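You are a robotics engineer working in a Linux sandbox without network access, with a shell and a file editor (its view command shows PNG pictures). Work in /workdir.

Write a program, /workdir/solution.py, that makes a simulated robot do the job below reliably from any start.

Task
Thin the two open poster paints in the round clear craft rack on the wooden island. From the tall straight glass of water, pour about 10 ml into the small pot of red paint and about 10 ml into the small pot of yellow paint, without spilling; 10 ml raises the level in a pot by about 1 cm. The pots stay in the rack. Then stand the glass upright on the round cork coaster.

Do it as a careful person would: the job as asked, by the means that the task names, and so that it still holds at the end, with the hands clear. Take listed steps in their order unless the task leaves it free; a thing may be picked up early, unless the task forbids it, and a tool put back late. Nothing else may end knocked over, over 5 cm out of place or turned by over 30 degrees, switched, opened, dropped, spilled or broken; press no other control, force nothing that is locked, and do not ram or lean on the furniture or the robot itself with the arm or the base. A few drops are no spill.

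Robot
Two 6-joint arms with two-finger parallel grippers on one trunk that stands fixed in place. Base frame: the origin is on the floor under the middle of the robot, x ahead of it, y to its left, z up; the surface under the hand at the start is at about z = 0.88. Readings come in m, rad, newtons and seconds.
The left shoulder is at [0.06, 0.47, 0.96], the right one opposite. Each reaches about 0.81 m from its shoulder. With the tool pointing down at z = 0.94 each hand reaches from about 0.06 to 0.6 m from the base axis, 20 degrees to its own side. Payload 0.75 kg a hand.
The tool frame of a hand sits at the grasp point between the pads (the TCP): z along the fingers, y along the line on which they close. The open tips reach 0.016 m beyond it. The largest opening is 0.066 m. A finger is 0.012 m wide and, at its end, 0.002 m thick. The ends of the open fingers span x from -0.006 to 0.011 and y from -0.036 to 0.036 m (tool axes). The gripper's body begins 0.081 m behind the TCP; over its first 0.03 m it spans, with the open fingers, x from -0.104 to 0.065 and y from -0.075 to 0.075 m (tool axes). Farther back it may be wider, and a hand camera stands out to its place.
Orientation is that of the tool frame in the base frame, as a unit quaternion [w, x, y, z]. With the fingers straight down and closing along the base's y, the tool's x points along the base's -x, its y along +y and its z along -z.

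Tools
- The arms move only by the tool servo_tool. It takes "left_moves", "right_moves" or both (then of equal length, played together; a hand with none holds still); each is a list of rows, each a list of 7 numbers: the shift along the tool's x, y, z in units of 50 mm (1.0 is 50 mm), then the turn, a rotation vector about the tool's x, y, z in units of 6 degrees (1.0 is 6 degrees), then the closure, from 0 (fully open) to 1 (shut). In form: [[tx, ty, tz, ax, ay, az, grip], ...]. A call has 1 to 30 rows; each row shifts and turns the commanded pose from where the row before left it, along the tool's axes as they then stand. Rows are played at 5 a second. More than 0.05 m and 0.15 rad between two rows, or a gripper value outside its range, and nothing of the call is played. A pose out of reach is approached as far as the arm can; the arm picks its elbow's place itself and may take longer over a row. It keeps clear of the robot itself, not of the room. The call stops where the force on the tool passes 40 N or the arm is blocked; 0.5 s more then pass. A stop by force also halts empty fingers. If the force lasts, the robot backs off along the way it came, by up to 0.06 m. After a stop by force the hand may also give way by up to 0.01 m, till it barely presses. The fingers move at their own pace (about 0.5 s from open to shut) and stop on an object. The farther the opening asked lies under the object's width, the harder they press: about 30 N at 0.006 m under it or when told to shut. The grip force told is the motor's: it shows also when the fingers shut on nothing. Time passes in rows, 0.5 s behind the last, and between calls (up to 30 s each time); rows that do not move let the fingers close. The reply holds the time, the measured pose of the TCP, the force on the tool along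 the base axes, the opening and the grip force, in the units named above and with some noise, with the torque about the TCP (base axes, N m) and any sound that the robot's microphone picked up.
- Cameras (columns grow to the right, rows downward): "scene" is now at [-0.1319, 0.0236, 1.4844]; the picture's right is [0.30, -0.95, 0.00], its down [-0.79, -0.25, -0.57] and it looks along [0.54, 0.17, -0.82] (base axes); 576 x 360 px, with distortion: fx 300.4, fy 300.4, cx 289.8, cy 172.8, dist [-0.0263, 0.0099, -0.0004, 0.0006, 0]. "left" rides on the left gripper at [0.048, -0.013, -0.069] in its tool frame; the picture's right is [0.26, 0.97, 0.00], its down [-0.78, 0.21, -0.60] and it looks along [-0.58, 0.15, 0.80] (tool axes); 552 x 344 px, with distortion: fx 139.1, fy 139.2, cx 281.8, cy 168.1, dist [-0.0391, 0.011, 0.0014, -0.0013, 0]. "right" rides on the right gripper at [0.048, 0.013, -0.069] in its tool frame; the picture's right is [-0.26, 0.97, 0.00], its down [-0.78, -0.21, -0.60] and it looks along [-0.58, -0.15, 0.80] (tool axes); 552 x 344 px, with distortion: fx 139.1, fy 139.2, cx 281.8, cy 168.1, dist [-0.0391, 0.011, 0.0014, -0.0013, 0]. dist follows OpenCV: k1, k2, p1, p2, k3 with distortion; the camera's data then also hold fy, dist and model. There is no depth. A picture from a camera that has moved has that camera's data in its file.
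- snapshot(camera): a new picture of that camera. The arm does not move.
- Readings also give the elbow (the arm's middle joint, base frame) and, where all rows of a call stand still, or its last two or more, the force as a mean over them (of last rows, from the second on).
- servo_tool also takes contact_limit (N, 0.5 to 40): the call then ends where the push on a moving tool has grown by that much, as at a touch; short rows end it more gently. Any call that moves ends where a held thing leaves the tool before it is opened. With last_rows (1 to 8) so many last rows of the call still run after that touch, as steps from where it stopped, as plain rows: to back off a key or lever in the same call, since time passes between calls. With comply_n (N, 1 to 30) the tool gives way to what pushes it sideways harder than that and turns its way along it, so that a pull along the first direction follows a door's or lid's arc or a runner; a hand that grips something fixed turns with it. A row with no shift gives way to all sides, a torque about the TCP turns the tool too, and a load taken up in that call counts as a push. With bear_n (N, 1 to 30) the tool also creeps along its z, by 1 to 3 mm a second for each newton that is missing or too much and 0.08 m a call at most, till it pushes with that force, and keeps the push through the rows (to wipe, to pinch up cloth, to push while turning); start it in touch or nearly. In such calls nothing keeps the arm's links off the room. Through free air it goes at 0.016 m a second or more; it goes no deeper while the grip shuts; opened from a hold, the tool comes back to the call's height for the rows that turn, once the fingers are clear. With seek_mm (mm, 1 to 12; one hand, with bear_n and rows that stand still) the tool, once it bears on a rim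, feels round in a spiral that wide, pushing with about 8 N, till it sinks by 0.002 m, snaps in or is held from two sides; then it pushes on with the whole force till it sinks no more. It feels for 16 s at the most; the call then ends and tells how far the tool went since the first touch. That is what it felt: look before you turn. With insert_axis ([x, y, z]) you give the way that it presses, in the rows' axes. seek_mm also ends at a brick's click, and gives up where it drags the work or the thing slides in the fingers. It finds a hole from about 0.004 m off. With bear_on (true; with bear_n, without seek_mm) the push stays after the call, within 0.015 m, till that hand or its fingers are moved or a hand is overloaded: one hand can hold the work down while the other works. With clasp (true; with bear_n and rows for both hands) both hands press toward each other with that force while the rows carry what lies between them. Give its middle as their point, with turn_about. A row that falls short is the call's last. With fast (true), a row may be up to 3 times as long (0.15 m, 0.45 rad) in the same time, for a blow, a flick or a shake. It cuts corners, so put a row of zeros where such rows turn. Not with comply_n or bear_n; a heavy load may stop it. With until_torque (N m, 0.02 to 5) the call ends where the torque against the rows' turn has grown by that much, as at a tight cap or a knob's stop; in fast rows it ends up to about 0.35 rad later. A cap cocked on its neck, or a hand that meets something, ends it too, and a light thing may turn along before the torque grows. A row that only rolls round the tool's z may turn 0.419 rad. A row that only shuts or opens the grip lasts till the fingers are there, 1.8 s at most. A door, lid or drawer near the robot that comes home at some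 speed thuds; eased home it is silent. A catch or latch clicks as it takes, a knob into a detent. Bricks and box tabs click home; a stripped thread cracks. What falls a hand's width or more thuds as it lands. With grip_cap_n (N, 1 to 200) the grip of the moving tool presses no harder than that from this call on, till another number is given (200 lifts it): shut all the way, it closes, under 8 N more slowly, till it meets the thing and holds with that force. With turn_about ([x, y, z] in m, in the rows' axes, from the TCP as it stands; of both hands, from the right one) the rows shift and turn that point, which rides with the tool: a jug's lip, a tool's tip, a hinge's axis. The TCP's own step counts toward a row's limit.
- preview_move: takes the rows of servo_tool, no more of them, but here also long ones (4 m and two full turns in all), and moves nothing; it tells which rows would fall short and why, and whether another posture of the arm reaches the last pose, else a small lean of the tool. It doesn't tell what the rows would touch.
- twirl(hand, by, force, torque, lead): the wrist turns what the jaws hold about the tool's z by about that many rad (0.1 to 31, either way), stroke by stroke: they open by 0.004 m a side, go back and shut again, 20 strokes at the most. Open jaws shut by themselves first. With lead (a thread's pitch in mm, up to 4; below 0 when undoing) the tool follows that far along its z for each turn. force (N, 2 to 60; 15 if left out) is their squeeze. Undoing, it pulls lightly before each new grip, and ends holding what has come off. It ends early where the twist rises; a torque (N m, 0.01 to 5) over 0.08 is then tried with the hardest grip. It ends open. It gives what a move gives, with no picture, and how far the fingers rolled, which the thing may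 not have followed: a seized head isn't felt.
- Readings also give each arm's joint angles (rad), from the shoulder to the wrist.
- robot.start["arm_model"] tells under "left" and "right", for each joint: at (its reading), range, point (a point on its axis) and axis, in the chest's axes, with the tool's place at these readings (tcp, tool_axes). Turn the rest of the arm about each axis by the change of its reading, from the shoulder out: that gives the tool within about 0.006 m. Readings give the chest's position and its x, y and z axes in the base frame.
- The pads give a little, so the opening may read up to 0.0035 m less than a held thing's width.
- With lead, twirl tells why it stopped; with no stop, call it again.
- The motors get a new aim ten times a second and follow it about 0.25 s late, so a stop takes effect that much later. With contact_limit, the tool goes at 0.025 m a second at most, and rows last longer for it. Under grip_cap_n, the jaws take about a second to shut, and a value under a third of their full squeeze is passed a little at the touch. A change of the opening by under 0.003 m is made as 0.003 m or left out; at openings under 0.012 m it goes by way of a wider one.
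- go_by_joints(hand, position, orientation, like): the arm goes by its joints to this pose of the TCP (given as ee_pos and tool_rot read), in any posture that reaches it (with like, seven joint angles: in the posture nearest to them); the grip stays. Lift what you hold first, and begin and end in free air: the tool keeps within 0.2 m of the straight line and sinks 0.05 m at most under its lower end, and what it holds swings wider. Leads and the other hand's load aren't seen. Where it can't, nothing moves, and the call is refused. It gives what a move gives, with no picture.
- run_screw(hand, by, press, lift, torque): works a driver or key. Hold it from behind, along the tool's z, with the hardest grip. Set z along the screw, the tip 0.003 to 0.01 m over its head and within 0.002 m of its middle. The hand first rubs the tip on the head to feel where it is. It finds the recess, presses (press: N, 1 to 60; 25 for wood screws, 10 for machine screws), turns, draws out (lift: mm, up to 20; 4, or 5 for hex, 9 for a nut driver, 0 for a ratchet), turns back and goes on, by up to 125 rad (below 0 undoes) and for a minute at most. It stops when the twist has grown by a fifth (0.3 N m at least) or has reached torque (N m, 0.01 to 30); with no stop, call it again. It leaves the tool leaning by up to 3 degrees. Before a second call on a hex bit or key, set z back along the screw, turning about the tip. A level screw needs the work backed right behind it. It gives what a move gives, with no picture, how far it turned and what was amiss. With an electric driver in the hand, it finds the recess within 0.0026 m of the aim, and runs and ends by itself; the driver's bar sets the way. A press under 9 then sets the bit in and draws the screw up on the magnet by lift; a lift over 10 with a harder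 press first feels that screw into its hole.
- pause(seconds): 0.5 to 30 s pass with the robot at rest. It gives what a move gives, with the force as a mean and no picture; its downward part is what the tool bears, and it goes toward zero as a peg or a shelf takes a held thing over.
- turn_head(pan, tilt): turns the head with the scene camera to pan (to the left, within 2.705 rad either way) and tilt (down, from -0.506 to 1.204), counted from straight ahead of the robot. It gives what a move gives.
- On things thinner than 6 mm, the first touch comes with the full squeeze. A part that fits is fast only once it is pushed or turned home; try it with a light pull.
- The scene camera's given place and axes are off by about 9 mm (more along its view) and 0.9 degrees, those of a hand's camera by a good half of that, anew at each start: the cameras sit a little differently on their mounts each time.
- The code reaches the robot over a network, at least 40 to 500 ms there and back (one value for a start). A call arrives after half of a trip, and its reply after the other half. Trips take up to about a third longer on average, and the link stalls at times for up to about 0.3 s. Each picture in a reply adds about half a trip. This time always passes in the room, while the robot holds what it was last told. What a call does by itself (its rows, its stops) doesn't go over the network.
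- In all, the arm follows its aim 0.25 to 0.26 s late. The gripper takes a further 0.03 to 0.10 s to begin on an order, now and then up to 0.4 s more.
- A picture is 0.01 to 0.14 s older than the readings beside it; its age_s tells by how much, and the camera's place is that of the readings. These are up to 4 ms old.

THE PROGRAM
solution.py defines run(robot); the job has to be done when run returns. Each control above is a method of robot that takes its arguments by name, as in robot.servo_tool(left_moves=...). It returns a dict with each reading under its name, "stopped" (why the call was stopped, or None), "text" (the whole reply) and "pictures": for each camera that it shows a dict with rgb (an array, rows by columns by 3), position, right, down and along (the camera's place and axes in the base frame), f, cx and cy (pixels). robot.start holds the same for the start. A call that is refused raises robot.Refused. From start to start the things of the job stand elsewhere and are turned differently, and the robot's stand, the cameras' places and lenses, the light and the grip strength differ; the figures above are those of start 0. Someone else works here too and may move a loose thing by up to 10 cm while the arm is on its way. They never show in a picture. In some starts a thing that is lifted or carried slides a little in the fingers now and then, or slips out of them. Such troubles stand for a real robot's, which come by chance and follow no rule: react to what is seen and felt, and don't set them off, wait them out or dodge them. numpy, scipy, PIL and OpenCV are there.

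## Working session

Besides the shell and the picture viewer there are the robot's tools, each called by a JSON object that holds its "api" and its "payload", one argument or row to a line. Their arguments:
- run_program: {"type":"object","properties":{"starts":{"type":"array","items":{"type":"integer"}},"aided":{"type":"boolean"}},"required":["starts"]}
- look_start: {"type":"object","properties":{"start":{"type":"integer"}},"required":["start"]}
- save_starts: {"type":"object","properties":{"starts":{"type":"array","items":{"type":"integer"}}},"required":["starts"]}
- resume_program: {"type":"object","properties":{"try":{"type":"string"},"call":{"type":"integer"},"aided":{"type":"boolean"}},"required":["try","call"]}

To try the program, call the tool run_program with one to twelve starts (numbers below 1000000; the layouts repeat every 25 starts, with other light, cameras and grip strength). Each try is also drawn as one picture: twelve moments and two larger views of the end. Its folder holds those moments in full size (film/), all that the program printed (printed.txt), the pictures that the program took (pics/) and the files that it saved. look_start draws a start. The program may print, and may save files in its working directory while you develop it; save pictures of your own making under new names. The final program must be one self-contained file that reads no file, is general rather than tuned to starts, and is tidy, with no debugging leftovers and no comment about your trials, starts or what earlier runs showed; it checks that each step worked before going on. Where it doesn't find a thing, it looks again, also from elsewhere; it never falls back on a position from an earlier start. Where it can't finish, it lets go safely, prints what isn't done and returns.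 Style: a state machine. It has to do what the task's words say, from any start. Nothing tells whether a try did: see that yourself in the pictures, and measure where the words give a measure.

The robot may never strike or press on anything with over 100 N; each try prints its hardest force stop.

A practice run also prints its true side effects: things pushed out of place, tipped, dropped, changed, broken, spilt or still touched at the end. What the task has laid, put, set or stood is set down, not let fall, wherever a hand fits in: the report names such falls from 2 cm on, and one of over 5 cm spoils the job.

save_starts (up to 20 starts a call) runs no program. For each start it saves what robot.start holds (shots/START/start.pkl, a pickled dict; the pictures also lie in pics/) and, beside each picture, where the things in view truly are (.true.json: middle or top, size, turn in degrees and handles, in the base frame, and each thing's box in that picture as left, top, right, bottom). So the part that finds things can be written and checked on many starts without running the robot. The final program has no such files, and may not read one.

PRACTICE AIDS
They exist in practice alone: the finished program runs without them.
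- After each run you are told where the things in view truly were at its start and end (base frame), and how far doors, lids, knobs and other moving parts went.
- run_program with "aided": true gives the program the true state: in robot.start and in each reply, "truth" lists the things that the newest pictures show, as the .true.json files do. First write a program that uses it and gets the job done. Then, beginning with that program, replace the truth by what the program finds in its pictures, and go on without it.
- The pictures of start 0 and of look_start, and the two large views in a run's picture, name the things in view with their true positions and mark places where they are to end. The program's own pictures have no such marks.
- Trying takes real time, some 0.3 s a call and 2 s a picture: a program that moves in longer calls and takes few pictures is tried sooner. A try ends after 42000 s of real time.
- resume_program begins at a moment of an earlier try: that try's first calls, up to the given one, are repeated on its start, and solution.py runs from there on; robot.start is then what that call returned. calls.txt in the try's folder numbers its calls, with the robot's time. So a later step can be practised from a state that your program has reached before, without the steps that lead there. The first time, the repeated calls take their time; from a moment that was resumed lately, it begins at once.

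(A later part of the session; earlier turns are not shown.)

```bash
cd /workdir; cat dev/src/60_job.py
```

```text
# ---------------------------------------------------------------- the job

HEAD_POSES = ((-0.05, 0.85), (-0.4, 0.75), (0.3, 0.9), (-0.15, 0.6), (-0.2, 1.1))
GLASS_SEEN, COASTER_SEEN, CORK_SEEN = 0.62, 0.35, 0.38
OUTLINE_SEEN, OUTLINE_KEPT, POT_SEEN, POT_KEPT = 0.4, 0.3, 0.33, 0.25
MOST_TROUBLES, MOST_STEPS, MOST_POURS = 14, 150, 6


class Job:
    """The state machine. Each state is a method that returns the next state, or None at the end.

    survey -> choose -> take -> choose -> aim -> read_level <-> pour, the same for the
    second pot, then choose -> set_on_coaster -> finish

    Where one arm does not reach both the glass and the next place, or the glass has slid in the
    fingers, stand_aside sets it on the table to be taken anew. Trouble in a state leads to recover.
    """

    def __init__(self, robot):
        self.robot = robot
        self.arms = {hand: Arm(robot, hand) for hand in SIDE}
        self.world, self.bare, self.home = None, [], None
        self.arm, self.hold, self.up = None, None, UP
        self.to_thin, self.missed, self.pourers, self.dry_depths = ["red", "yellow"], [], {}, {}
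        self.given, self.pours = dict.fromkeys(self.to_thin, 0.0), dict.fromkeys(self.to_thin, 0)
        self.way, self.mouth, self.pot_up = None, None, UP
        self.stale = self.doubtful = self.on_coaster = False
        self.troubles, self.relayed = 0, False

    def run(self):
        state, steps = self.survey, 0
        while state is not None:
            note("STATE", state.__name__)
            steps += 1
            try:
                state = self.give_up if steps == MOST_STEPS else state()
            except (Trouble, self.robot.Refused) as trouble:
                print(f"{state.__name__}: {trouble}")
                note("TROUBLE", str(trouble))
                self.troubles += 1
                state = self.recover if self.troubles < MOST_TROUBLES else self.give_up

    # ------------------------------------------------------------ states

    def survey(self):
        """With the arms out of the way, finds the rack, the glass and the coaster with the head's camera."""
        for arm in self.arms.values():
            if self.hold is not None and arm is self.arm:
                self.hold_aside()
            else:
                self.park(arm)
        world = None
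        for pan, tilt in HEAD_POSES:
            self.robot.turn_head(pan=pan, tilt=tilt)
            view = View(self.robot.snapshot(camera="scene")["pictures"]["scene"])
            rack = None if world else find_rack(view)
            if rack:
                world, self.bare = World(*rack), bare_spots(view)
            if world and world.glass is None and self.hold is None:
                foot, score = find_glass(view, world.pivot)
                note("glass", foot, score)
                world.glass = foot if score > GLASS_SEEN else None
            if world and world.coaster is None:
                spot, score = find_coaster(view, world.pivot)
                note("coaster from head", spot, score)
                world.coaster = spot if score > COASTER_SEEN else None
            found = world and (world.glass is not None or self.hold is not None)
            if found and world.coaster is not None:
                break
        if not found:
            raise Trouble("the rack or the standing glass was not found")
        if self.world is not None:
            world.shift(self.world.offset)
        self.world, self.stale = world, False
        return self.choose

    def choose(self):
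        """Decides which arm does what next."""
        hand = self.pourer(self.to_thin[0]) if self.to_thin else "right"
        if self.hold is None:
            self.arm = self.arms[hand]
            if self.stance_score(hand, self.world.glass) < (0.0 if self.relayed else 0.014):
                self.arm = max(self.arms.values(), key=lambda arm: self.stance_score(arm.hand, self.world.glass))
            return self.take
        if self.arm.hand != hand or self.to_thin and not fit_to_pour(self.hold):
            return self.stand_aside
        return self.aim if self.to_thin else self.set_on_coaster

    def take(self):
        """Takes the glass under its rim and lifts it."""
        arm, world = self.arm, self.world
        if arm.grip:
            arm.set_grip(0.0)
        rim, axis = self.sight_glass(self.taking_stance())
        stance = self.taking_stance()
        self.go(arm, stance.before)
        rim, axis = self.standing_glass(arm.look(), rim, axis, 0.04)
        for distance, looks in ((0.045, 1), (0.03, 4), (0.018, 1), (0.0, 1)):
            for _ in range(looks):
                axes = turn_onto(UP, axis) @ standing_pose(USUAL_HOLD, world.glass, stance.azimuth)[1]
                place = stand_off(rim - axes @ USUAL_HOLD.rim, stance.azimuth, distance)
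                arm.settle(place, axes, tries=1 if distance else 2, pace=0.2)
                rim, axis = self.standing_glass(arm.look(), rim, axis, 0.018)
                note("aside", (rim - GRIP_UNDER_RIM * axis - arm.place) @ arm.axes * 1e3)
                if abs((rim - GRIP_UNDER_RIM * axis - arm.place) @ arm.axes[:, 1]) < 0.0013:
                    break
        if norm(rim - arm.place - arm.axes @ USUAL_HOLD.rim) > 0.01:
            raise Trouble("the glass is not between the fingers")
        self.hold = Hold((rim - arm.place) @ arm.axes, axis @ arm.axes)
        self.on_coaster = self.relayed = False
        arm.set_grip(1.0)
        self.check_hold()
        self.up = arm.axes @ self.hold.axis
        world.shift((arm.place + arm.axes @ self.hold.rim - GLASS_HEIGHT * UP - world.glass) * UP)
        self.home, world.glass = world.glass - world.offset, None
        for rise in (0.025, LIFT - 0.025):
            arm.glide(arm.place + rise * UP, arm.axes)
            self.check_hold()
        return self.choose

    def aim(self):
        """Brings the glass, tilted short of pouring, to the pot, correcting by the pot's picture on the way down."""
        arm, colour = self.arm, self.to_thin[0]
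        way = self.pouring_way(colour)
        self.go(arm, way.hover)
        mouth, up = self.sight_pot(colour), UP
        if not fit_to_pour(self.hold):
            return self.choose
        self.world.shift(mouth - self.world.pots[colour])
        way = self.pouring_way(colour, near=way)
        for above in (0.06, 0.025, 0.008, 0.0, 0.0, 0.0, 0.0):
            hold = self.hold
            place, axes = pouring_pose(hold, mouth, way.azimuth, way.spin, way.height, up)
            arm.settle(raised(arm.hand, hold, place, axes, above), tilted(hold, axes, READY_TILT, up), 1 if above else 2)
            view = self.check_hold()
            if slid(hold, self.hold):
                raise Trouble("the glass slid in the fingers")
            if arm.borne:
                note("borne", way.height)
                way = way._replace(height=way.height + 0.008)
            mouth, axis, seen = fit_pot(self.past_glass(view), colour, mouth, up, 0.015)
            note("pot", colour, mouth * 1e3, axis[:2] / DEG, seen)
            if seen < POT_SEEN:
                raise Trouble(f"the {colour} pot was lost from sight")
            up = unit(up + 0.4 * (axis - up))
            self.way, self.mouth, self.pot_up = way, mouth, up
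            miss = self.lip_miss(mouth)
            note("miss", miss * 1e3)
            if above == 0 and norm(miss[:2]) < 0.002 and -0.002 < miss[2] < 0.004 and not arm.borne:
                break
        if norm(miss[:2]) > 0.004 or not -0.004 < miss[2] < 0.007 or arm.borne:
            raise Trouble(f"the lip could not be brought over the {colour} pot")
        return self.read_level

POUR_STATE

    def stand_aside(self):
        """Stands the glass on bare table, where the arm that is needed next can take it."""
        arm, world = self.arm, self.world
        taker = self.pourer(self.to_thin[0]) if self.to_thin else "right"
        spots = np.vstack([self.home, self.bare]) + world.offset
        clear = (spots[:, 0] < world.pivot[0] + 0.03) & (spots[:, 1] < world.pivot[1])
        clear &= norm((spots - world.pivot)[:, :2]) > RACK_RADIUS + 0.065
        if world.coaster is not None:
            clear &= norm((spots - world.coaster)[:, :2]) > COASTER_RADIUS + 0.06
        clear[0] = True
        spots = spots[clear]
        farther = spots + 0.03 * unit(across(spots - shoulder(taker), UP)) * (taker != arm.hand)
        scores = [min(self.stance_score(arm.hand, spot, self.hold), self.stance_score(taker, spot),
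                      max(self.stance_score(taker, far), 0.01)) - 0.01 * norm(spot - spots[0])
                  for spot, far in zip(spots, farther)]
        foot = spots[np.argmax(scores)]
        note("relay", foot, max(scores), len(spots))
        if max(scores) < 0:
            self.stale = True
            raise Trouble("no bare place on the table can be reached")
        stance = self.setting_stance(foot)
        self.go(arm, stance.above)
        self.set_down(foot, stance)
        self.relayed = True
        return self.choose if taker == arm.hand else self.survey

    def set_on_coaster(self):
        """Stands the glass on the middle of the coaster."""
        arm, world = self.arm, self.world
        if world.coaster is None:
            self.stale = True
            raise Trouble("the coaster was not found")
        stance = self.setting_stance(world.coaster)
        self.go(arm, stance.above)
        for reach, height in ((0.13, 0.06), (0.03, 0.03), (0.02, 0.03)):
            spot, score = find_coaster_below(self.past_glass(self.check_hold()), world.coaster, reach)
            note("coaster", spot * 1e3, score)
            if score < CORK_SEEN:
                self.stale = True
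                raise Trouble("the coaster is not under the glass")
            moved, world.coaster = norm(spot - world.coaster), spot
            if moved > 0.04:
                return self.set_on_coaster
            arm.settle(*self.upright_pose(spot + height * UP, stance.azimuth), tries=2)
        spot, score = find_coaster_below(self.set_down(world.coaster, stance), world.glass, 0.06)
        note("placed", (spot - world.glass) * 1e3, score)
        if score < CORK_SEEN or norm(spot - world.glass) > 0.016:
            raise Trouble("the glass does not stand on the coaster's middle")
        self.on_coaster = True
        return self.finish

    def recover(self):
        """Backs away from whatever went wrong and starts again from a fresh look."""
        arm = self.arm
        if self.hold is not None:
            self.rise()
            self.check_hold()
            return self.survey if self.stale else self.choose
        if arm is not None and arm.place[2] < TABLE + 0.19:
            arm.set_grip(0.0)
            arm.glide(arm.place - STAND_OFF * arm.axes[:, 2], arm.axes)
        return self.survey

    def give_up(self):
        """Sets the glass down where it came from, if it is still held."""
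        try:
            if self.hold is not None:
                self.rise()
                foot = self.home + self.world.offset
                stance = self.setting_stance(foot)
                self.go(self.arm, stance.above)
                self.set_down(foot, stance)
        except (Trouble, self.robot.Refused) as trouble:
            print(f"give_up: {trouble}")
        return self.finish

    def finish(self):
        """Takes the hands away and tells what is not done."""
        for arm in self.arms.values():
            try:
                if self.hold is None or arm is not self.arm:
                    self.park(arm)
            except (Trouble, self.robot.Refused) as trouble:
                print(f"finish: {trouble}")
        undone = [f"the {colour} paint has not got its 10 ml" for colour in self.missed + self.to_thin]
        undone += [] if self.on_coaster else ["the glass is not on the coaster"]
        print("Not done: " + "; ".join(undone) if undone else "Both paints are thinned and the glass is on the coaster.")

    # ------------------------------------------------------------ choices

    def pourer(self, colour):
        """The hand that pours into a pot: the right one, which also reaches the coaster, unless the left does far better."""
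        if colour not in self.pourers:
            scores = {hand: max((way.score for way in plan_pours(self.world, hand, USUAL_HOLD, colour)), default=-1)
                      for hand in SIDE}
            note("pourer", colour, scores)
            if max(scores.values()) == -1:
                self.stale = True
                raise Trouble(f"neither arm reaches the {colour} pot")
            left_holds = self.hold is not None and self.arm.hand == "left"
            self.pourers[colour] = "right" if scores["right"] + (0.003 if left_holds else 0.004) > scores["left"] else "left"
        return self.pourers[colour]

    def stance_score(self, hand, foot, hold=USUAL_HOLD):
        return max((way.score for way in plan_stances(self.world, hand, hold, foot)), default=-1)

    def taking_stance(self):
        """The stance for taking the glass that leaves the wrist wound the right way for the pours to come."""
        arm = self.arm
        pours = [plan_pours(self.world, arm.hand, USUAL_HOLD, colour) for colour in self.to_thin
                 if self.pourer(colour) == arm.hand]

        def worth(stance):
            total = stance.score - 0.001 * effort(arm.q, stance.before)
            for ways in pours:
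                total += max((way.score - 0.002 * effort(stance.above, way.hover) for way in ways[:40]
                              if same_winding(stance.above, way.hover)), default=-0.03)
            return total

        stances = plan_stances(self.world, arm.hand, USUAL_HOLD, self.world.glass)
        if not stances:
            raise Trouble("the glass cannot be reached")
        note("stance", max(stances, key=worth))
        return max(stances, key=worth)

    def setting_stance(self, foot):
        arm = self.arm
        stances = [way for way in plan_stances(self.world, arm.hand, self.hold, foot) if same_winding(arm.q, way.above)]
        if not stances:
            raise Trouble("the place for the glass cannot be reached")
        return max(stances, key=lambda way: way.score - 0.002 * effort(arm.q, way.above))

    def pouring_way(self, colour, near=None):
        arm = self.arm
        ways = [way for way in plan_pours(self.world, arm.hand, self.hold, colour) if same_winding(arm.q, way.hover)
                and (near is None or way.flip == near.flip and np.abs(way.hover - near.hover).max() < 0.5)]
        if not ways and near is None:
            self.pourers[colour] = "left" if arm.hand == "right" else "right"
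            raise Trouble(f"the {arm.hand} arm has no clear way to the {colour} pot")
        way = max(ways, key=lambda way: way.score - 0.001 * effort(arm.q, way.hover), default=near)
        note("way", way.azimuth / DEG, way.spin / DEG, way.height, way.flip, way.score * 1e3)
        return way

    # ------------------------------------------------------------ looking

    def sight_glass(self, stance):
        """Finds the glass anew from above with the hand's camera, and returns its rim and axis."""
        arm, world = self.arm, self.world
        looks = [inverse(arm.hand, world.glass + 0.26 * UP - back * heading(stance.azimuth),
                         side_grip_axes(stance.azimuth, pitch * DEG), stance.flip)
                 for back, pitch in ((0.13, 40), (0.11, 30), (0.09, 20), (0.07, 12))]
        looks = [q for q, spare in looks if spare > SPARE_REACH and same_winding(q, stance.before) and q[2] < 2.6
                 and ((q > JOINT_LOW + 0.1) & (q < JOINT_HIGH - 0.1)).all() and world.clearance(arm.hand, q) > 0.035]
        for look in looks[:2] or [stance.above]:
            self.go(arm, look)
            view = arm.look()
            rim, axis, score = fit_standing_glass(view, world.glass + GLASS_HEIGHT * UP, UP, 0.06)
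            note("sight", (rim - GLASS_HEIGHT * UP - world.glass) * 1e3, axis[:2] / DEG, score, water_shows(view, rim, axis))
            if score > OUTLINE_SEEN and water_shows(view, rim, axis):
                off = (rim - world.glass) * [1, 1, 0]
                self.doubtful = norm(off) > 0.028 and not self.doubtful
                if self.doubtful:
                    raise Trouble("the glass may have been moved")
                world.shift(off)
                return rim, axis
        raise Trouble("the hand's camera does not show the glass")

    def standing_glass(self, view, rim, axis, reach):
        """Rim and axis of the standing glass, measured anew."""
        rim, new_axis, score = fit_standing_glass(view, rim, axis, reach)
        note("rim", rim * 1e3, new_axis[:2] / DEG, score, water_shows(view, rim, new_axis))
        if (score < (OUTLINE_KEPT if water_shows(view, rim, new_axis) else OUTLINE_SEEN)
                or angle_between(new_axis, UP) > 14 * DEG):
            raise Trouble("the glass does not stand where it was seen")
        self.world.glass = at_height(rim, self.world.glass[2])
        return rim, unit(axis + new_axis)

    def check_hold(self):
        """Makes sure that the glass is in the fingers and measures how it sits there. Returns the picture."""
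        arm = self.arm
        for sunk in (0.0, 0.03, 0.0):
            if not 0.05 < arm.gap < 0.064:
                self.hold = None
                raise Trouble("the glass is not in the fingers")
            view = arm.look()
            rim, axis, score = fit_held_glass(arm.in_tool(view), self.hold.rim - sunk * self.hold.axis, self.hold.axis)
            note("hold", rim * 1e3, axis / DEG, score)
            if score > OUTLINE_SEEN:
                seen, known = Hold(rim, axis), self.hold
                self.hold = seen if slid(known, seen) else Hold((rim + known.rim) / 2, unit(axis + known.axis))
                return view
        raise Trouble("the held glass was not made out")

    def past_glass(self, view):
        arm = self.arm
        return view.behind(glass_mask(view, arm.place + arm.axes @ self.hold.rim, arm.axes @ self.hold.axis))

    def sight_pot(self, colour):
        """The pot's mouth as the hand's camera finds it from high above."""
        arm, expected = self.arm, self.world.pots[colour]
        start, ahead = arm.place, unit(across(arm.axes[:, 2], UP))
        for shift in (0 * UP, 0.02 * UP - 0.035 * ahead, 0.03 * np.cross(UP, ahead), -0.03 * np.cross(UP, ahead)):
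            arm.settle(drawn_in(arm.hand, start + shift, arm.axes), arm.axes, tries=1)
            view = self.past_glass(self.check_hold())
            for guess in (expected, at_height(find_pot(view, colour, expected, 0.08)[0], expected[2])):
                mouth, _, seen = fit_pot(view, colour, guess, UP, 0.045)
                note("sight pot", (mouth - expected) * 1e3, seen)
                if seen > POT_SEEN and norm(mouth - expected) < 0.07:
                    return mouth
        self.stale = True
        raise Trouble(f"the hand's camera does not show the {colour} pot")

    def pot_level(self, view):
        """Finds the pot under the lip anew and returns how far its liquid lies under its mouth, or None."""
        colour, view = self.to_thin[0], self.past_glass(view)
        self.mouth, _, seen = fit_pot(view, colour, self.mouth, self.pot_up)
        note("gauge", self.mouth * 1e3, _[:2] / DEG, seen)
        if seen < POT_KEPT:
            raise Trouble(f"the {colour} pot was lost from sight")
        return liquid_depth(view, self.mouth, self.pot_up)

    def lip_miss(self, mouth):
        """How far the lip would be from its planned place if the glass were now rolled to the tilt for pouring."""
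        up = self.pot_up
        axes = tilted(self.hold, self.arm.axes, POUR_TILT, up)
        axis = axes @ self.hold.axis
        lip = self.arm.place + axes @ self.hold.rim - GLASS_RADIUS * unit(across(up, axis))
        return lip - (mouth + self.way.height * up - LIP_BACK * unit(across(axis, up)))

    # ------------------------------------------------------------ moving

    def go(self, arm, goal):
        hold = self.hold if arm is self.arm else None
        route = plan_route(self.world, arm.hand, hold, arm.q, goal)
        note("route", arm.hand, arm.q, route)
        if route is None:
            raise Trouble(f"the {arm.hand} arm has no clear way")
        arm.travel(route, 1.0 if hold is None else 0.7)

    def park(self, arm):
        if arm.place[2] < TABLE + 0.24:
            arm.glide(drawn_in(arm.hand, at_height(arm.place, TABLE + 0.25), arm.axes), arm.axes, 0.7)
        if np.abs(arm.q - PARKED).max() > 0.15:
            if self.world is None:
                arm.travel([PARKED])
            else:
                self.go(arm, PARKED)

    def hold_aside(self):
        """Holds the glass up at the arm's own side, out of the head's view of the table."""
        arm = self.arm
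        aside = [inverse(arm.hand, *standing_pose(self.hold, shoulder(arm.hand) + [0.36, 0, 0.1], azimuth), flip)[0]
                 for azimuth, flip in grid((-0.6, 0.6), (1, -1))]
        self.go(arm, min(aside, key=lambda q: effort(arm.q, q) + 10 * (not same_winding(arm.q, q))))

    def rise(self):
        """Rolls the held glass back from a pouring tilt and takes it up, clear of the rack."""
        arm, hold = self.arm, self.hold
        if tilt_of(hold, arm.axes, self.pot_up) > READY_TILT + 2 * DEG:
            arm.roll(roll_for(hold, arm.axes, READY_TILT, self.pot_up))
        place, axes = arm.place, arm.axes
        height = TABLE + 0.21 + self.world.offset[2] - place[2]
        if height > 0.03:
            arm.glide(place + 0.03 * UP, axes)
            easier = tilted(hold, axes, HOVER_TILT) if tilt_of(hold, axes) > HOVER_TILT else axes
            arm.glide(raised(arm.hand, hold, place, easier, height), easier, 0.5)

    def upright_pose(self, foot, azimuth):
        """Tool pose for the glass upright on a spot, by the vertical that was measured when it was taken."""
        axes = turn_onto(UP, self.up) @ standing_pose(self.hold, foot, azimuth)[1]
        return foot + GLASS_HEIGHT * self.up - axes @ self.hold.rim, axes

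    def set_down(self, foot, stance):
        """Lowers the glass until it is borne, lets go and backs away. Returns a picture of what lies round it."""
        arm = self.arm
        self.check_hold()
        arm.settle(*self.upright_pose(foot + 0.03 * UP, stance.azimuth), tries=2)
        place, axes = self.upright_pose(foot, stance.azimuth)
        arm.glide(place + 0.018 * UP, axes, 0.15)
        stalled = 0
        while stalled < (1 if arm.borne else 3):
            height, (aim_place, aim_axes) = arm.place[2], forward(arm.hand, arm.aim)[:2]
            arm.play(np.array([arm.solve(aim_place - s * UP, aim_axes) for s in (0.002, 0.004, 0.006)]))
            note("lower", (arm.place - place) * 1e3, arm.borne)
            stalled = stalled + 1 if height - arm.place[2] < 0.002 else 0
            if arm.place[2] < place[2] - 0.04 or aim_place[2] < place[2] - 0.08:
                raise Trouble("the glass did not come to stand")
        rim, axis = arm.place + arm.axes @ self.hold.rim, arm.axes @ self.hold.axis
        arm.set_grip(0.0)
        self.hold, self.world.glass = None, at_height(rim, foot[2])
        arm.glide(stand_off(arm.place, stance.azimuth, STAND_OFF), arm.axes, 0.2)
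        view = arm.look()
        rim, axis = self.standing_glass(view, rim, axis, 0.015)
        self.world.glass = rim - GLASS_HEIGHT * axis
        return view.behind(glass_mask(view, rim, axis))


def run(robot):
    Job(robot).run()
```

```bash
cd /workdir; cat dev/src/32_close.py dev/src/45_dose.py dev/pour_wet.txt dev/pour_dry.txt
```

```text
# ---------------------------------------------------------------- measuring with a hand's camera

def camera_place(hand):
    """About where a hand's camera sits in the tool's frame."""
    return np.array([0.048, 0.013 * SIDE[hand], -0.069])


def finger_edges():
    """Points on those edges of the open fingers that the camera sees, and their tangents, in the tool's frame."""
    root, tip, tip_top, tip_out, back = np.array([[-22.65, 38.8, -45], [-0.95, 33, 16.75], [8.65, 33, 16.75],
                                                  [8.65, 35.85, 16.75], [16.3, 50.75, -20]]) * 1e-3
    points, tangents = [], []
    for side in (1, -1):
        for a, b, shares in ((root, tip, np.linspace(0, 0.96, 24)), (tip, tip_top, np.linspace(0.3, 0.7, 6)),
                             (tip_out, back, np.linspace(0.1, 1, 12))):
            points.append((a + shares[:, None] * (b - a)) * [1, side, 1])
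            tangents.append(np.tile(side * unit(b - a) * [1, side, 1], (len(shares), 1)))
    return np.vstack(points), np.vstack(tangents)


def fit_mount(view):
    """Corrects a view that is given in the tool's frame until the open fingers lie where the picture shows them."""
    bright = smooth(view.rgb.max(2), 0.7)
    light = np.log(bright + 20)
    points, tangents = finger_edges()
    shifts = grid(*[np.arange(-0.0144, 0.0145, 0.0012)] * 3)
    uv, n = view.normals(points[::2] - shifts[:, None], tangents[::2])
    contrast = np.clip(sample(light, uv + 2.5 * n) - sample(light, uv - 2.5 * n), -0.6, 0.6).mean(1)
    error = np.r_[shifts[contrast.argmax()] * 1e3, 0, 0, 0]

    def corrected(e):
        return view.moved(e[:3] * 1e-3, e[3:] * 1e-2)

    for width in (5, 3, 2):
        uv, n = corrected(error).normals(points, tangents)
        seen, strength = edges_along(bright, uv, n, width)
        error = least_squares(lambda e: np.r_[((corrected(e).project(points) - seen) * n).sum(1) * (strength > 12) / 0.3,
                                              e[:3] / 5, e[3:] / 0.6], error, loss="soft_l1").x
    return corrected(error)


def finger_mask(view):
    """The pixels that the fingers cover, for a view given in the tool's frame."""
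    mask = np.zeros(view.rgb.shape[:2], np.uint8)
    outline = np.array([[-40, 43, -60], [-23, 35, -45], [-1, 29.5, 17], [9, 29.5, 17], [10, 36, 17], [26, 58, -45]])
    for side in (1, -1):
        uv = view.project(outline * [1e-3, side * 1e-3, 1e-3])
        corners = [[side * 2000, uv[-1, 1]], [side * 2000, 2000], [uv[0, 0], 2000]]
        cv2.fillPoly(mask, [np.vstack([uv, corners]).astype(np.int32)], 1)
    return mask.astype(np.float32)


def edges_along(image, uv, normals, width, either_way=False):
    """Where the picture rises (or changes) most steeply along each normal, within a width in pixels, and by how much."""
    offsets = np.linspace(-width, width, 21)
    places, step = uv[:, None] + offsets[:, None] * normals[:, None], 0.75 * normals[:, None]
    rise = sample(image, places + step) - sample(image, places - step)
    offset, strength = peaks(np.abs(rise) if either_way else rise, offsets)
    return uv + offset[:, None] * normals, strength


class Edges:
    """Which way the edges and lines of a picture run, whether they are light or dark."""

    def __init__(self, view):
        gy, gx = np.gradient(np.log(smooth(view.rgb, 0.7) + 25), axis=(0, 1))
        energy = (gx * gx + gy * gy).mean(2) + 0.025 ** 2
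        self.view, self.blurred = view, {}
        self.field = np.dstack([(gx * gx - gy * gy).mean(2) / energy, (2 * gx * gy).mean(2) / energy])

    def agreement(self, points, tangents, blur):
        """From -1 to 1: how well the picture's edges run along curves, at each of their points."""
        if blur not in self.blurred:
            self.blurred[blur] = smooth(self.field, blur)
        uv, n = self.view.normals(points, tangents)
        a, b = np.moveaxis(sample(self.blurred[blur], uv), -1, 0)
        return a * (n[..., 0] ** 2 - n[..., 1] ** 2) + 2 * b * n[..., 0] * n[..., 1]


def glass_outline(eye, rims, axes, count):
    """Points and tangents of glasses seen from `eye`: 2 * count on the rim, count on the sides, count on the water's foot."""
    rims, axes = rims[:, None], axes[:, None]
    towards = across(eye - rims, axes)
    e1, e2 = unit(towards), np.cross(axes, unit(towards))
    t = np.linspace(0, 2 * np.pi, 2 * count, endpoint=False)[:, None]
    rim, along = rims + RIM_RADIUS * (np.cos(t) * e1 + np.sin(t) * e2), np.cos(t) * e2 - np.sin(t) * e1
    rim += 0.0008 * np.tile([1, -1], count)[:, None] * unit(np.cross(along, rim - eye))
    graze = np.minimum(RIM_RADIUS / norm(towards), 0.99)[..., None]
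    outward = graze * e1 + np.repeat([1, -1], count // 2)[:, None] * np.sqrt(1 - graze ** 2) * e2
    sides = rims + RIM_RADIUS * outward - np.tile(0.008 + 0.125 * np.linspace(0, 1, count // 2) ** 1.5, 2)[:, None] * axes
    t = np.linspace(-1.3, 1.3, count)[:, None]
    foot = rims - WATER_FOOT * axes + WATER_RADIUS * (np.cos(t) * e1 + np.sin(t) * e2)
    return (np.concatenate([rim, sides, foot], 1),
            np.concatenate([along, np.broadcast_to(axes, sides.shape), np.cos(t) * e2 - np.sin(t) * e1], 1))


def fit_glass(view, pose, reach, steps, spread, foot_share):
    """The middle of the glass's rim, its axis, and how well the picture agrees with that outline.

    `pose` turns rows of numbers into rims and axes. The numbers are searched within `reach`
    in `steps` and then refined; `spread` tells how far from zero each is expected to lie.
    """
    edges, rng = Edges(view), np.random.default_rng(0)

    def agreement(rims, axes, blur, count):
        """A rim seen edge-on is a mere line, and to a camera that looks into the glass its sides do not show."""
        agree, sight = edges.agreement(*glass_outline(view.place, rims, axes, count), blur), view.place - rims
        rim = agree[:, :2 * count].mean(1) * np.clip((unit(sight) * axes).sum(1) / 0.14, 0, 1)
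        share = 0.35 * np.clip(2 * norm(across(sight, axes)) / GLASS_RADIUS - 2.2, 0, 1)
        sides, foot = agree[:, 2 * count:3 * count].mean(1), agree[:, 3 * count:].mean(1)
        return (1 - foot_share) * ((1 - share) * rim + share * sides) + foot_share * foot

    def best(trials, blur, count, keep):
        parts = np.array_split(trials, len(trials) // 3000 + 1)
        scores = np.concatenate([agreement(*pose(part), blur, count) for part in parts])
        return trials[np.argsort(0.01 * ((trials / spread) ** 2).sum(1) - scores)[:keep]]

    trials = best(grid(*[np.arange(-(r // s), r // s + 1) * s for r, s in zip(reach, steps)]), 2.5, 14, 40)
    for k, (blur, keep) in enumerate(((2.0, 30), (1.5, 20), (1.2, 15), (1.2, 10), (1.2, 10), (1.2, 10))):
        trials = np.repeat(trials, 400 // len(trials), 0)
        trials = best(trials + 0.5 * 0.7 ** k * np.array(steps) * rng.normal(size=trials.shape), blur, 32, keep)
    rims, axes = pose(np.median(trials, 0)[None])
    return rims[0], axes[0], agreement(rims, axes, 1.2, 32)[0]


def fit_standing_glass(view, rim, axis, reach, lean=6.5 * DEG):
    ahead = unit(across(rim - view.place, UP))
    frame, step = np.array([ahead, np.cross(UP, ahead), UP]), 0.025 * norm(rim - view.place)
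    within = (reach, reach, min(reach, 0.02), lean, lean)
    return fit_glass(view, lambda x: (rim + x[:, :3] @ frame, unit(axis + x[:, 3:] @ frame[:2])),
                     within, (1.6 * step, step, step, 3 * DEG, 3 * DEG), within, foot_share=0.2)


def fit_held_glass(view, rim, axis, share=1.0):
    """For a view in the tool's frame. Between the pads the glass can slide two ways and swing about their line."""
    def pose(x):
        axes = unit(about(1, x[:, 2]) @ axis + np.outer(x[:, 3], [0, 1, 0]))
        shifts = np.column_stack([np.zeros(len(x)), x[:, 4], x[:, 1]])
        return across(rim, axis) + (rim @ axis + x[:, :1]) * axes + shifts, axes

    return fit_glass(view, pose, share * np.array([0.024, 0.012, 48 * DEG, 0, 0]), (0.0015, 0.002, 2 * DEG, 1.5 * DEG, 0.001),
                     (0.015, 0.005, 30 * DEG, 2 * DEG, 0.0015), foot_share=0.0)


def glass_mask(view, rim, axis):
    """The pixels that a glass covers."""
    ends = np.vstack([circle(rim - depth * axis, axis, GLASS_RADIUS + 0.001, 24)[0] for depth in (0, GLASS_HEIGHT)])
    mask = np.zeros(view.rgb.shape[:2], np.uint8)
    cv2.fillConvexPoly(mask, cv2.convexHull(np.round(view.project(ends)).astype(np.int32)), 1)
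    return mask.astype(np.float32)


def find_coaster_below(view, centre, reach):
    """The middle of the coaster from close by, where the cork's speckles stand out against the wood's streaks, and a score."""
    gy, gx = np.gradient(smooth(np.log(view.rgb.sum(2) + 40.0), 0.6))
    xx, xy, yy = (smooth(product, 1.4) for product in (gx * gx, gx * gy, gy * gy))
    speckle = 0.5 * np.log(np.maximum(xx + yy - np.hypot(xx - yy, 2 * xy), 1e-8))
    brown = (np.abs(paleness(view, centre) - 0.3) < 0.55).astype(np.float32)
    edges, (edge, tangents) = Edges(view), circle(np.zeros(3), UP, COASTER_RADIUS, 36)

    def score(spots):
        middle, inner, on, outer = (spots[:, None] + share * edge for share in (0.65, 0.88, 1.0, 1.2))
        step = np.minimum(view.read(speckle, middle), view.read(speckle, inner)) - view.read(speckle, outer)
        fits = view.read(brown, inner) * (np.tanh(step / 0.7) + 0.5 * edges.agreement(on, tangents, 1.2))
        seen = view.shows(inner) & view.shows(outer)
        return (fits * seen).sum(1) / (seen.sum(1) + 12)

    return best_spot(score, centre, reach, 0.005)


def pot_outline(eye, mouth, axis):
    """A pot as seen from `eye`: 46 points on its outline, 26 on the far and 10 on the near edge of its mouth, tangents, weights."""
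    height = (eye - mouth) @ axis
    towards = across(eye - mouth, axis)
    distance = norm(towards)

    def radial(angles):
        return np.outer(np.cos(angles), towards / distance) + np.outer(np.sin(angles), np.cross(axis, towards) / distance)

    angles = np.linspace(0.9, 2 * np.pi - 0.9, 36)
    bulge, slope = POT_RADIUS - POT_NECK, np.full(len(angles), 0.5)
    for _ in range(6):
        radius, drop = POT_NECK + bulge * np.cos(slope), POT_SHOULDER * (1 - np.sin(slope))
        slope = np.arctan2(POT_SHOULDER * np.maximum(radius - distance * np.cos(angles), 0), bulge * (height + drop))
    shoulder_points = radius[:, None] * radial(angles) - np.outer(drop, axis)
    shoulder_normals = unit(POT_SHOULDER * np.cos(slope)[:, None] * radial(angles) + np.outer(bulge * np.sin(slope), axis))
    sides = radial(np.repeat([1, -1], 5) * np.arccos(min(POT_RADIUS / distance, 1)))
    side_points = POT_RADIUS * sides - np.outer(np.tile(np.linspace(POT_SHOULDER, 0.03, 5), 2), axis)
    edge = radial(np.linspace(1.0, 2 * np.pi + 1.0, 36, endpoint=False))
    points = mouth + np.vstack([shoulder_points, side_points, POT_MOUTH * edge])
    tangents = np.vstack([np.cross(np.vstack([shoulder_normals, sides]), points[:46] - eye), np.cross(edge, axis)])
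    return points, unit(tangents), np.r_[slope > 0.02, np.ones(46)]


def fit_pot(view, colour, mouth, up, reach=0.0):
    """Middle of a pot's mouth, the pot's axis, and the share of its outline that was seen."""
    paint = smooth(paintness(view.rgb, colour), 0.6)
    light = np.log(smooth(view.rgb[..., 0], 0.6) + 15)
    outer, near = slice(0, 46), slice(72, None)

    def outline(middle, axis):
        points, tangents, weight = pot_outline(view.place, middle, axis)
        uv, n = view.normals(points, tangents)
        return points, uv, n * np.sign(((uv - view.project(middle)) * n).sum(1, keepdims=True)), weight

    for half in (reach, reach / 5) if reach else ():
        points, _, n, weight = outline(mouth, up)
        shifts = grid(*[np.linspace(-half, half, 23)] * 2, np.linspace(-1, 1, 9) * min(half, 0.014))
        trials = points[outer] + shifts[:, None]
        uv = view.project(trials)
        contrast = (sample(paint, uv - 2.5 * n[outer]) - sample(paint, uv + 2.5 * n[outer])) * view.shows(trials)
        mouth = mouth + shifts[(contrast @ weight[outer]).argmax()]

    def pose(x):
        return mouth + x[:3] * 1e-3, unit(up + np.r_[x[3:] * 1e-2, 0])

    def misses(x):
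        return ((view.project(pot_outline(view.place, *pose(x))[0]) - seen) * n).sum(1)

    x = np.zeros(5)
    for width in (4, 2.5, 2):
        points, uv, n, weight = outline(*pose(x))
        seen, strength = edges_along(light, uv, n, width)
        seen[outer], strength[outer] = edges_along(-paint, uv[outer], n[outer], width)
        seen[near], strength[near] = edges_along(3 * light, uv[near], n[near], width + 1, either_way=True)
        weight = weight * (strength > 0.11) * view.shows(points, width)
        x = least_squares(lambda x: np.r_[misses(x) * weight / 0.4, x[2] / 6, x[3:] / 3], x, loss="soft_l1").x
    return (*pose(x), (weight * (np.abs(misses(x)) < 1)).mean())


def liquid_depth(view, mouth, up):
    """How far under the mouth the liquid meets the pot's far wall, which is darker than both. None if no wall shows."""
    sight = mouth - view.place
    ahead, angles = unit(across(sight, up)), np.linspace(-0.5, 0.5, 21)[:, None]
    overhung = (POT_BORE - POT_MOUTH) * -(sight @ up) / (sight @ ahead + POT_MOUTH)
    depths = np.arange(overhung - 0.0005, 0.02, 0.00025)
    wall = mouth + POT_BORE * (np.cos(angles) * ahead + np.sin(angles) * np.cross(up, ahead))
    wall = wall[:, None] - depths[:, None] * up
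    light = view.read(smooth(np.log(view.rgb + 20.0).mean(2), 0.5), wall[view.shows(wall[:, len(depths) // 3])])
    if len(light) < 7:
        return None
    risen = light - np.minimum.accumulate(light, 1) > 0.18
    near = np.abs(depths - depths[risen.argmax(1), None] - 0.0003) < 0.001
    edges = peaks(np.gradient(light, axis=1) * near, depths)[0][risen.any(1)]
    return np.median(edges) if len(edges) > len(light) / 2 else None


# ---------------------------------------------------------------- dosing, in millilitres and seconds

DOSE, LEAST_DOSE = 9.5, 7.8
ML_PER_RISE, ML_PER_TILT = 1e6 * np.pi * POT_BORE ** 2, 9.1 / DEG
EARLIEST_TILT, LAST_TILT = 71 * DEG, 86 * DEG
RUN_OFF, MOST_FLOW, LEAST_FLOW = 0.0128, 2.4, 0.9
STEP_TIME, STEP_ACTS, RUNS_ON = 0.7, 0.4, 0.6


class Dose:
    """How much water a pot has got, and how fast more will follow.

    Tilting on from where the water reaches the lip lifts some of it above the lip, and this excess
    runs off at a rate that grows with its square. Many guesses at that tilt and at that rate are
    run along side by side and weighed by the level that is seen in the pot.
    """

    def __init__(self, given, tilt, time):
        self.onset, rates = grid(np.arange(EARLIEST_TILT, LAST_TILT + DEG, 0.03 * DEG), np.arange(-2, 3)).T
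        self.rate, self.prior = RUN_OFF * 1.3 ** rates, 0.4 * rates ** 2
        self.given, self.misfit = np.full(len(rates), float(given)), np.zeros(len(rates))
        self.tilt, self.time = tilt, time

    def excess(self, step=0.0):
        return np.maximum(ML_PER_TILT * (self.tilt + step - self.onset), 0)

    def run_off(self, excess, seconds):
        return excess - excess / (1 + self.rate * excess * seconds)

    def advance(self, time, tilt):
        """Runs the guesses on to a time, from which the glass has a new tilt."""
        more = self.run_off(self.excess(), max(time - self.time, 0))
        self.given, self.onset = self.given + more, self.onset + more / ML_PER_TILT
        self.tilt, self.time = tilt, max(time, self.time)

    def weigh(self, seen):
        miss = seen - self.given
        self.misfit = 0.8 * self.misfit + 4 * np.log1p(miss ** 2 / 0.75)
        self.given = self.given + 0.6 * np.clip(miss, -1.5, 1.5)

    def doubt(self):
        return self.misfit + self.prior - (self.misfit + self.prior).min()

    def expected(self, time):
        """What the pot will have got by a time if the tilt stays."""
        return np.average(self.given + self.run_off(self.excess(), time - self.time), weights=np.exp(-self.doubt() / 2))

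    def step(self, cycle):
        """The largest step in tilt after which no likely guess runs too fast for one look in each `cycle` of seconds."""
        flow = np.clip((DOSE - self.expected(self.time + cycle)) / (2 * cycle), LEAST_FLOW, MOST_FLOW)
        steps = (np.sqrt(flow / self.rate) / ML_PER_TILT + self.onset - self.tilt)[self.doubt() < 3]
        return min(steps.min(), 4 * DEG)


    def read_level(self):
        """With the glass rolled back, reads how much water the pot has got and decides whether it needs more."""
        colour, hold = self.to_thin[0], self.hold
        self.check_hold()
        depths = [depth for depth in (self.pot_level(self.arm.look()) for _ in range(3)) if depth is not None]
        note("level", colour, np.array(depths) * 1e3, self.given[colour])
        if len(depths) > 1:
            self.dry_depths.setdefault(colour, np.median(depths))
            self.given[colour] = ML_PER_RISE * (self.dry_depths[colour] - np.median(depths))
        elif self.given[colour] < DOSE / 3:
            raise Trouble(f"the level in the {colour} pot does not show")
        if len(depths) > 1 and self.given[colour] < LEAST_DOSE:
            if self.pours[colour] < MOST_POURS:
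                if slid(hold, self.hold) or norm(self.lip_miss(self.mouth)) > 0.008:
                    raise Trouble(f"the lip is no longer over the {colour} pot")
                return self.pour
            self.missed.append(colour)
        print(f"The {colour} paint has got about {self.given[colour]:.1f} ml.")
        self.to_thin.pop(0)
        self.rise()
        return self.choose

    def pour(self):
        """Tilts the glass step by step, watching the level in the pot, and rolls it back in time for the dose."""
        arm, hold, up, colour = self.arm, self.hold, self.pot_up, self.to_thin[0]
        self.pours[colour] += 1
        arm.roll(roll_for(hold, arm.axes, READY_TILT + 3 * DEG, up))
        dose = Dose(self.given[colour], tilt_of(hold, arm.axes, up), arm.time)
        sense = np.sign(roll_for(hold, arm.axes, POUR_TILT, up))
        lags, gaps, wait = [], [0.5], 0.0
        try:
            while dose.tilt < LAST_TILT:
                gap, view = np.median(gaps[-3:]), arm.look()
                depth = self.pot_level(view)
                rim, axis, score = fit_held_glass(arm.in_tool(view), *hold, share=0.2)
                if depth is None or score < OUTLINE_KEPT or slid(hold, Hold(rim, axis)):
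                    note("break", depth, score, rim * 1e3, axis / DEG)
                    break
                dose.advance(arm.time + 0.35 * gap - view.picture["age_s"], dose.tilt)
                dose.weigh(ML_PER_RISE * (self.dry_depths[colour] - depth))
                ends = arm.time + gap + RUNS_ON + np.arange(0, STEP_TIME + gap + 0.2, 0.2)
                totals = np.array([dose.expected(end) for end in ends])
                note("cycle", dose.time, dose.tilt / DEG, depth * 1e3, totals[0], totals[-1],
                     dose.step(STEP_TIME + gap) / DEG, gap, score, self.lip_miss(self.mouth) * 1e3)
                if totals[-1] > DOSE:
                    wait = 0.2 * np.abs(totals - DOSE).argmin()
                    break
                lags.append(sense * arm.roll_lag())
                step, before = dose.step(STEP_TIME + gap) - (lags[-1] - np.median(lags)), arm.time
                arm.roll(sense * step if step > 0.15 * DEG else 0.0)
                dose.advance(arm.time - STEP_TIME + STEP_ACTS, tilt_of(hold, arm.axes, up))
                gaps.append(arm.time - before - STEP_TIME)
        finally:
            self.given[colour] = dose.expected(arm.time + gaps[-1] + RUNS_ON + wait)
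            arm.roll(roll_for(hold, arm.axes, READY_TILT, up), wait)
            note("stopped", wait, self.given[colour])
        if dose.tilt >= LAST_TILT:
            self.pours[colour] = MOST_POURS
        return self.read_level
    def pour(self):
        self.arm.look()
        note("dry", self.to_thin[0], tilt_of(self.hold, self.arm.axes, self.pot_up) / DEG, self.pot_up[:2] / DEG)
        self.to_thin.pop(0)
        self.rise()
        return self.choose
```

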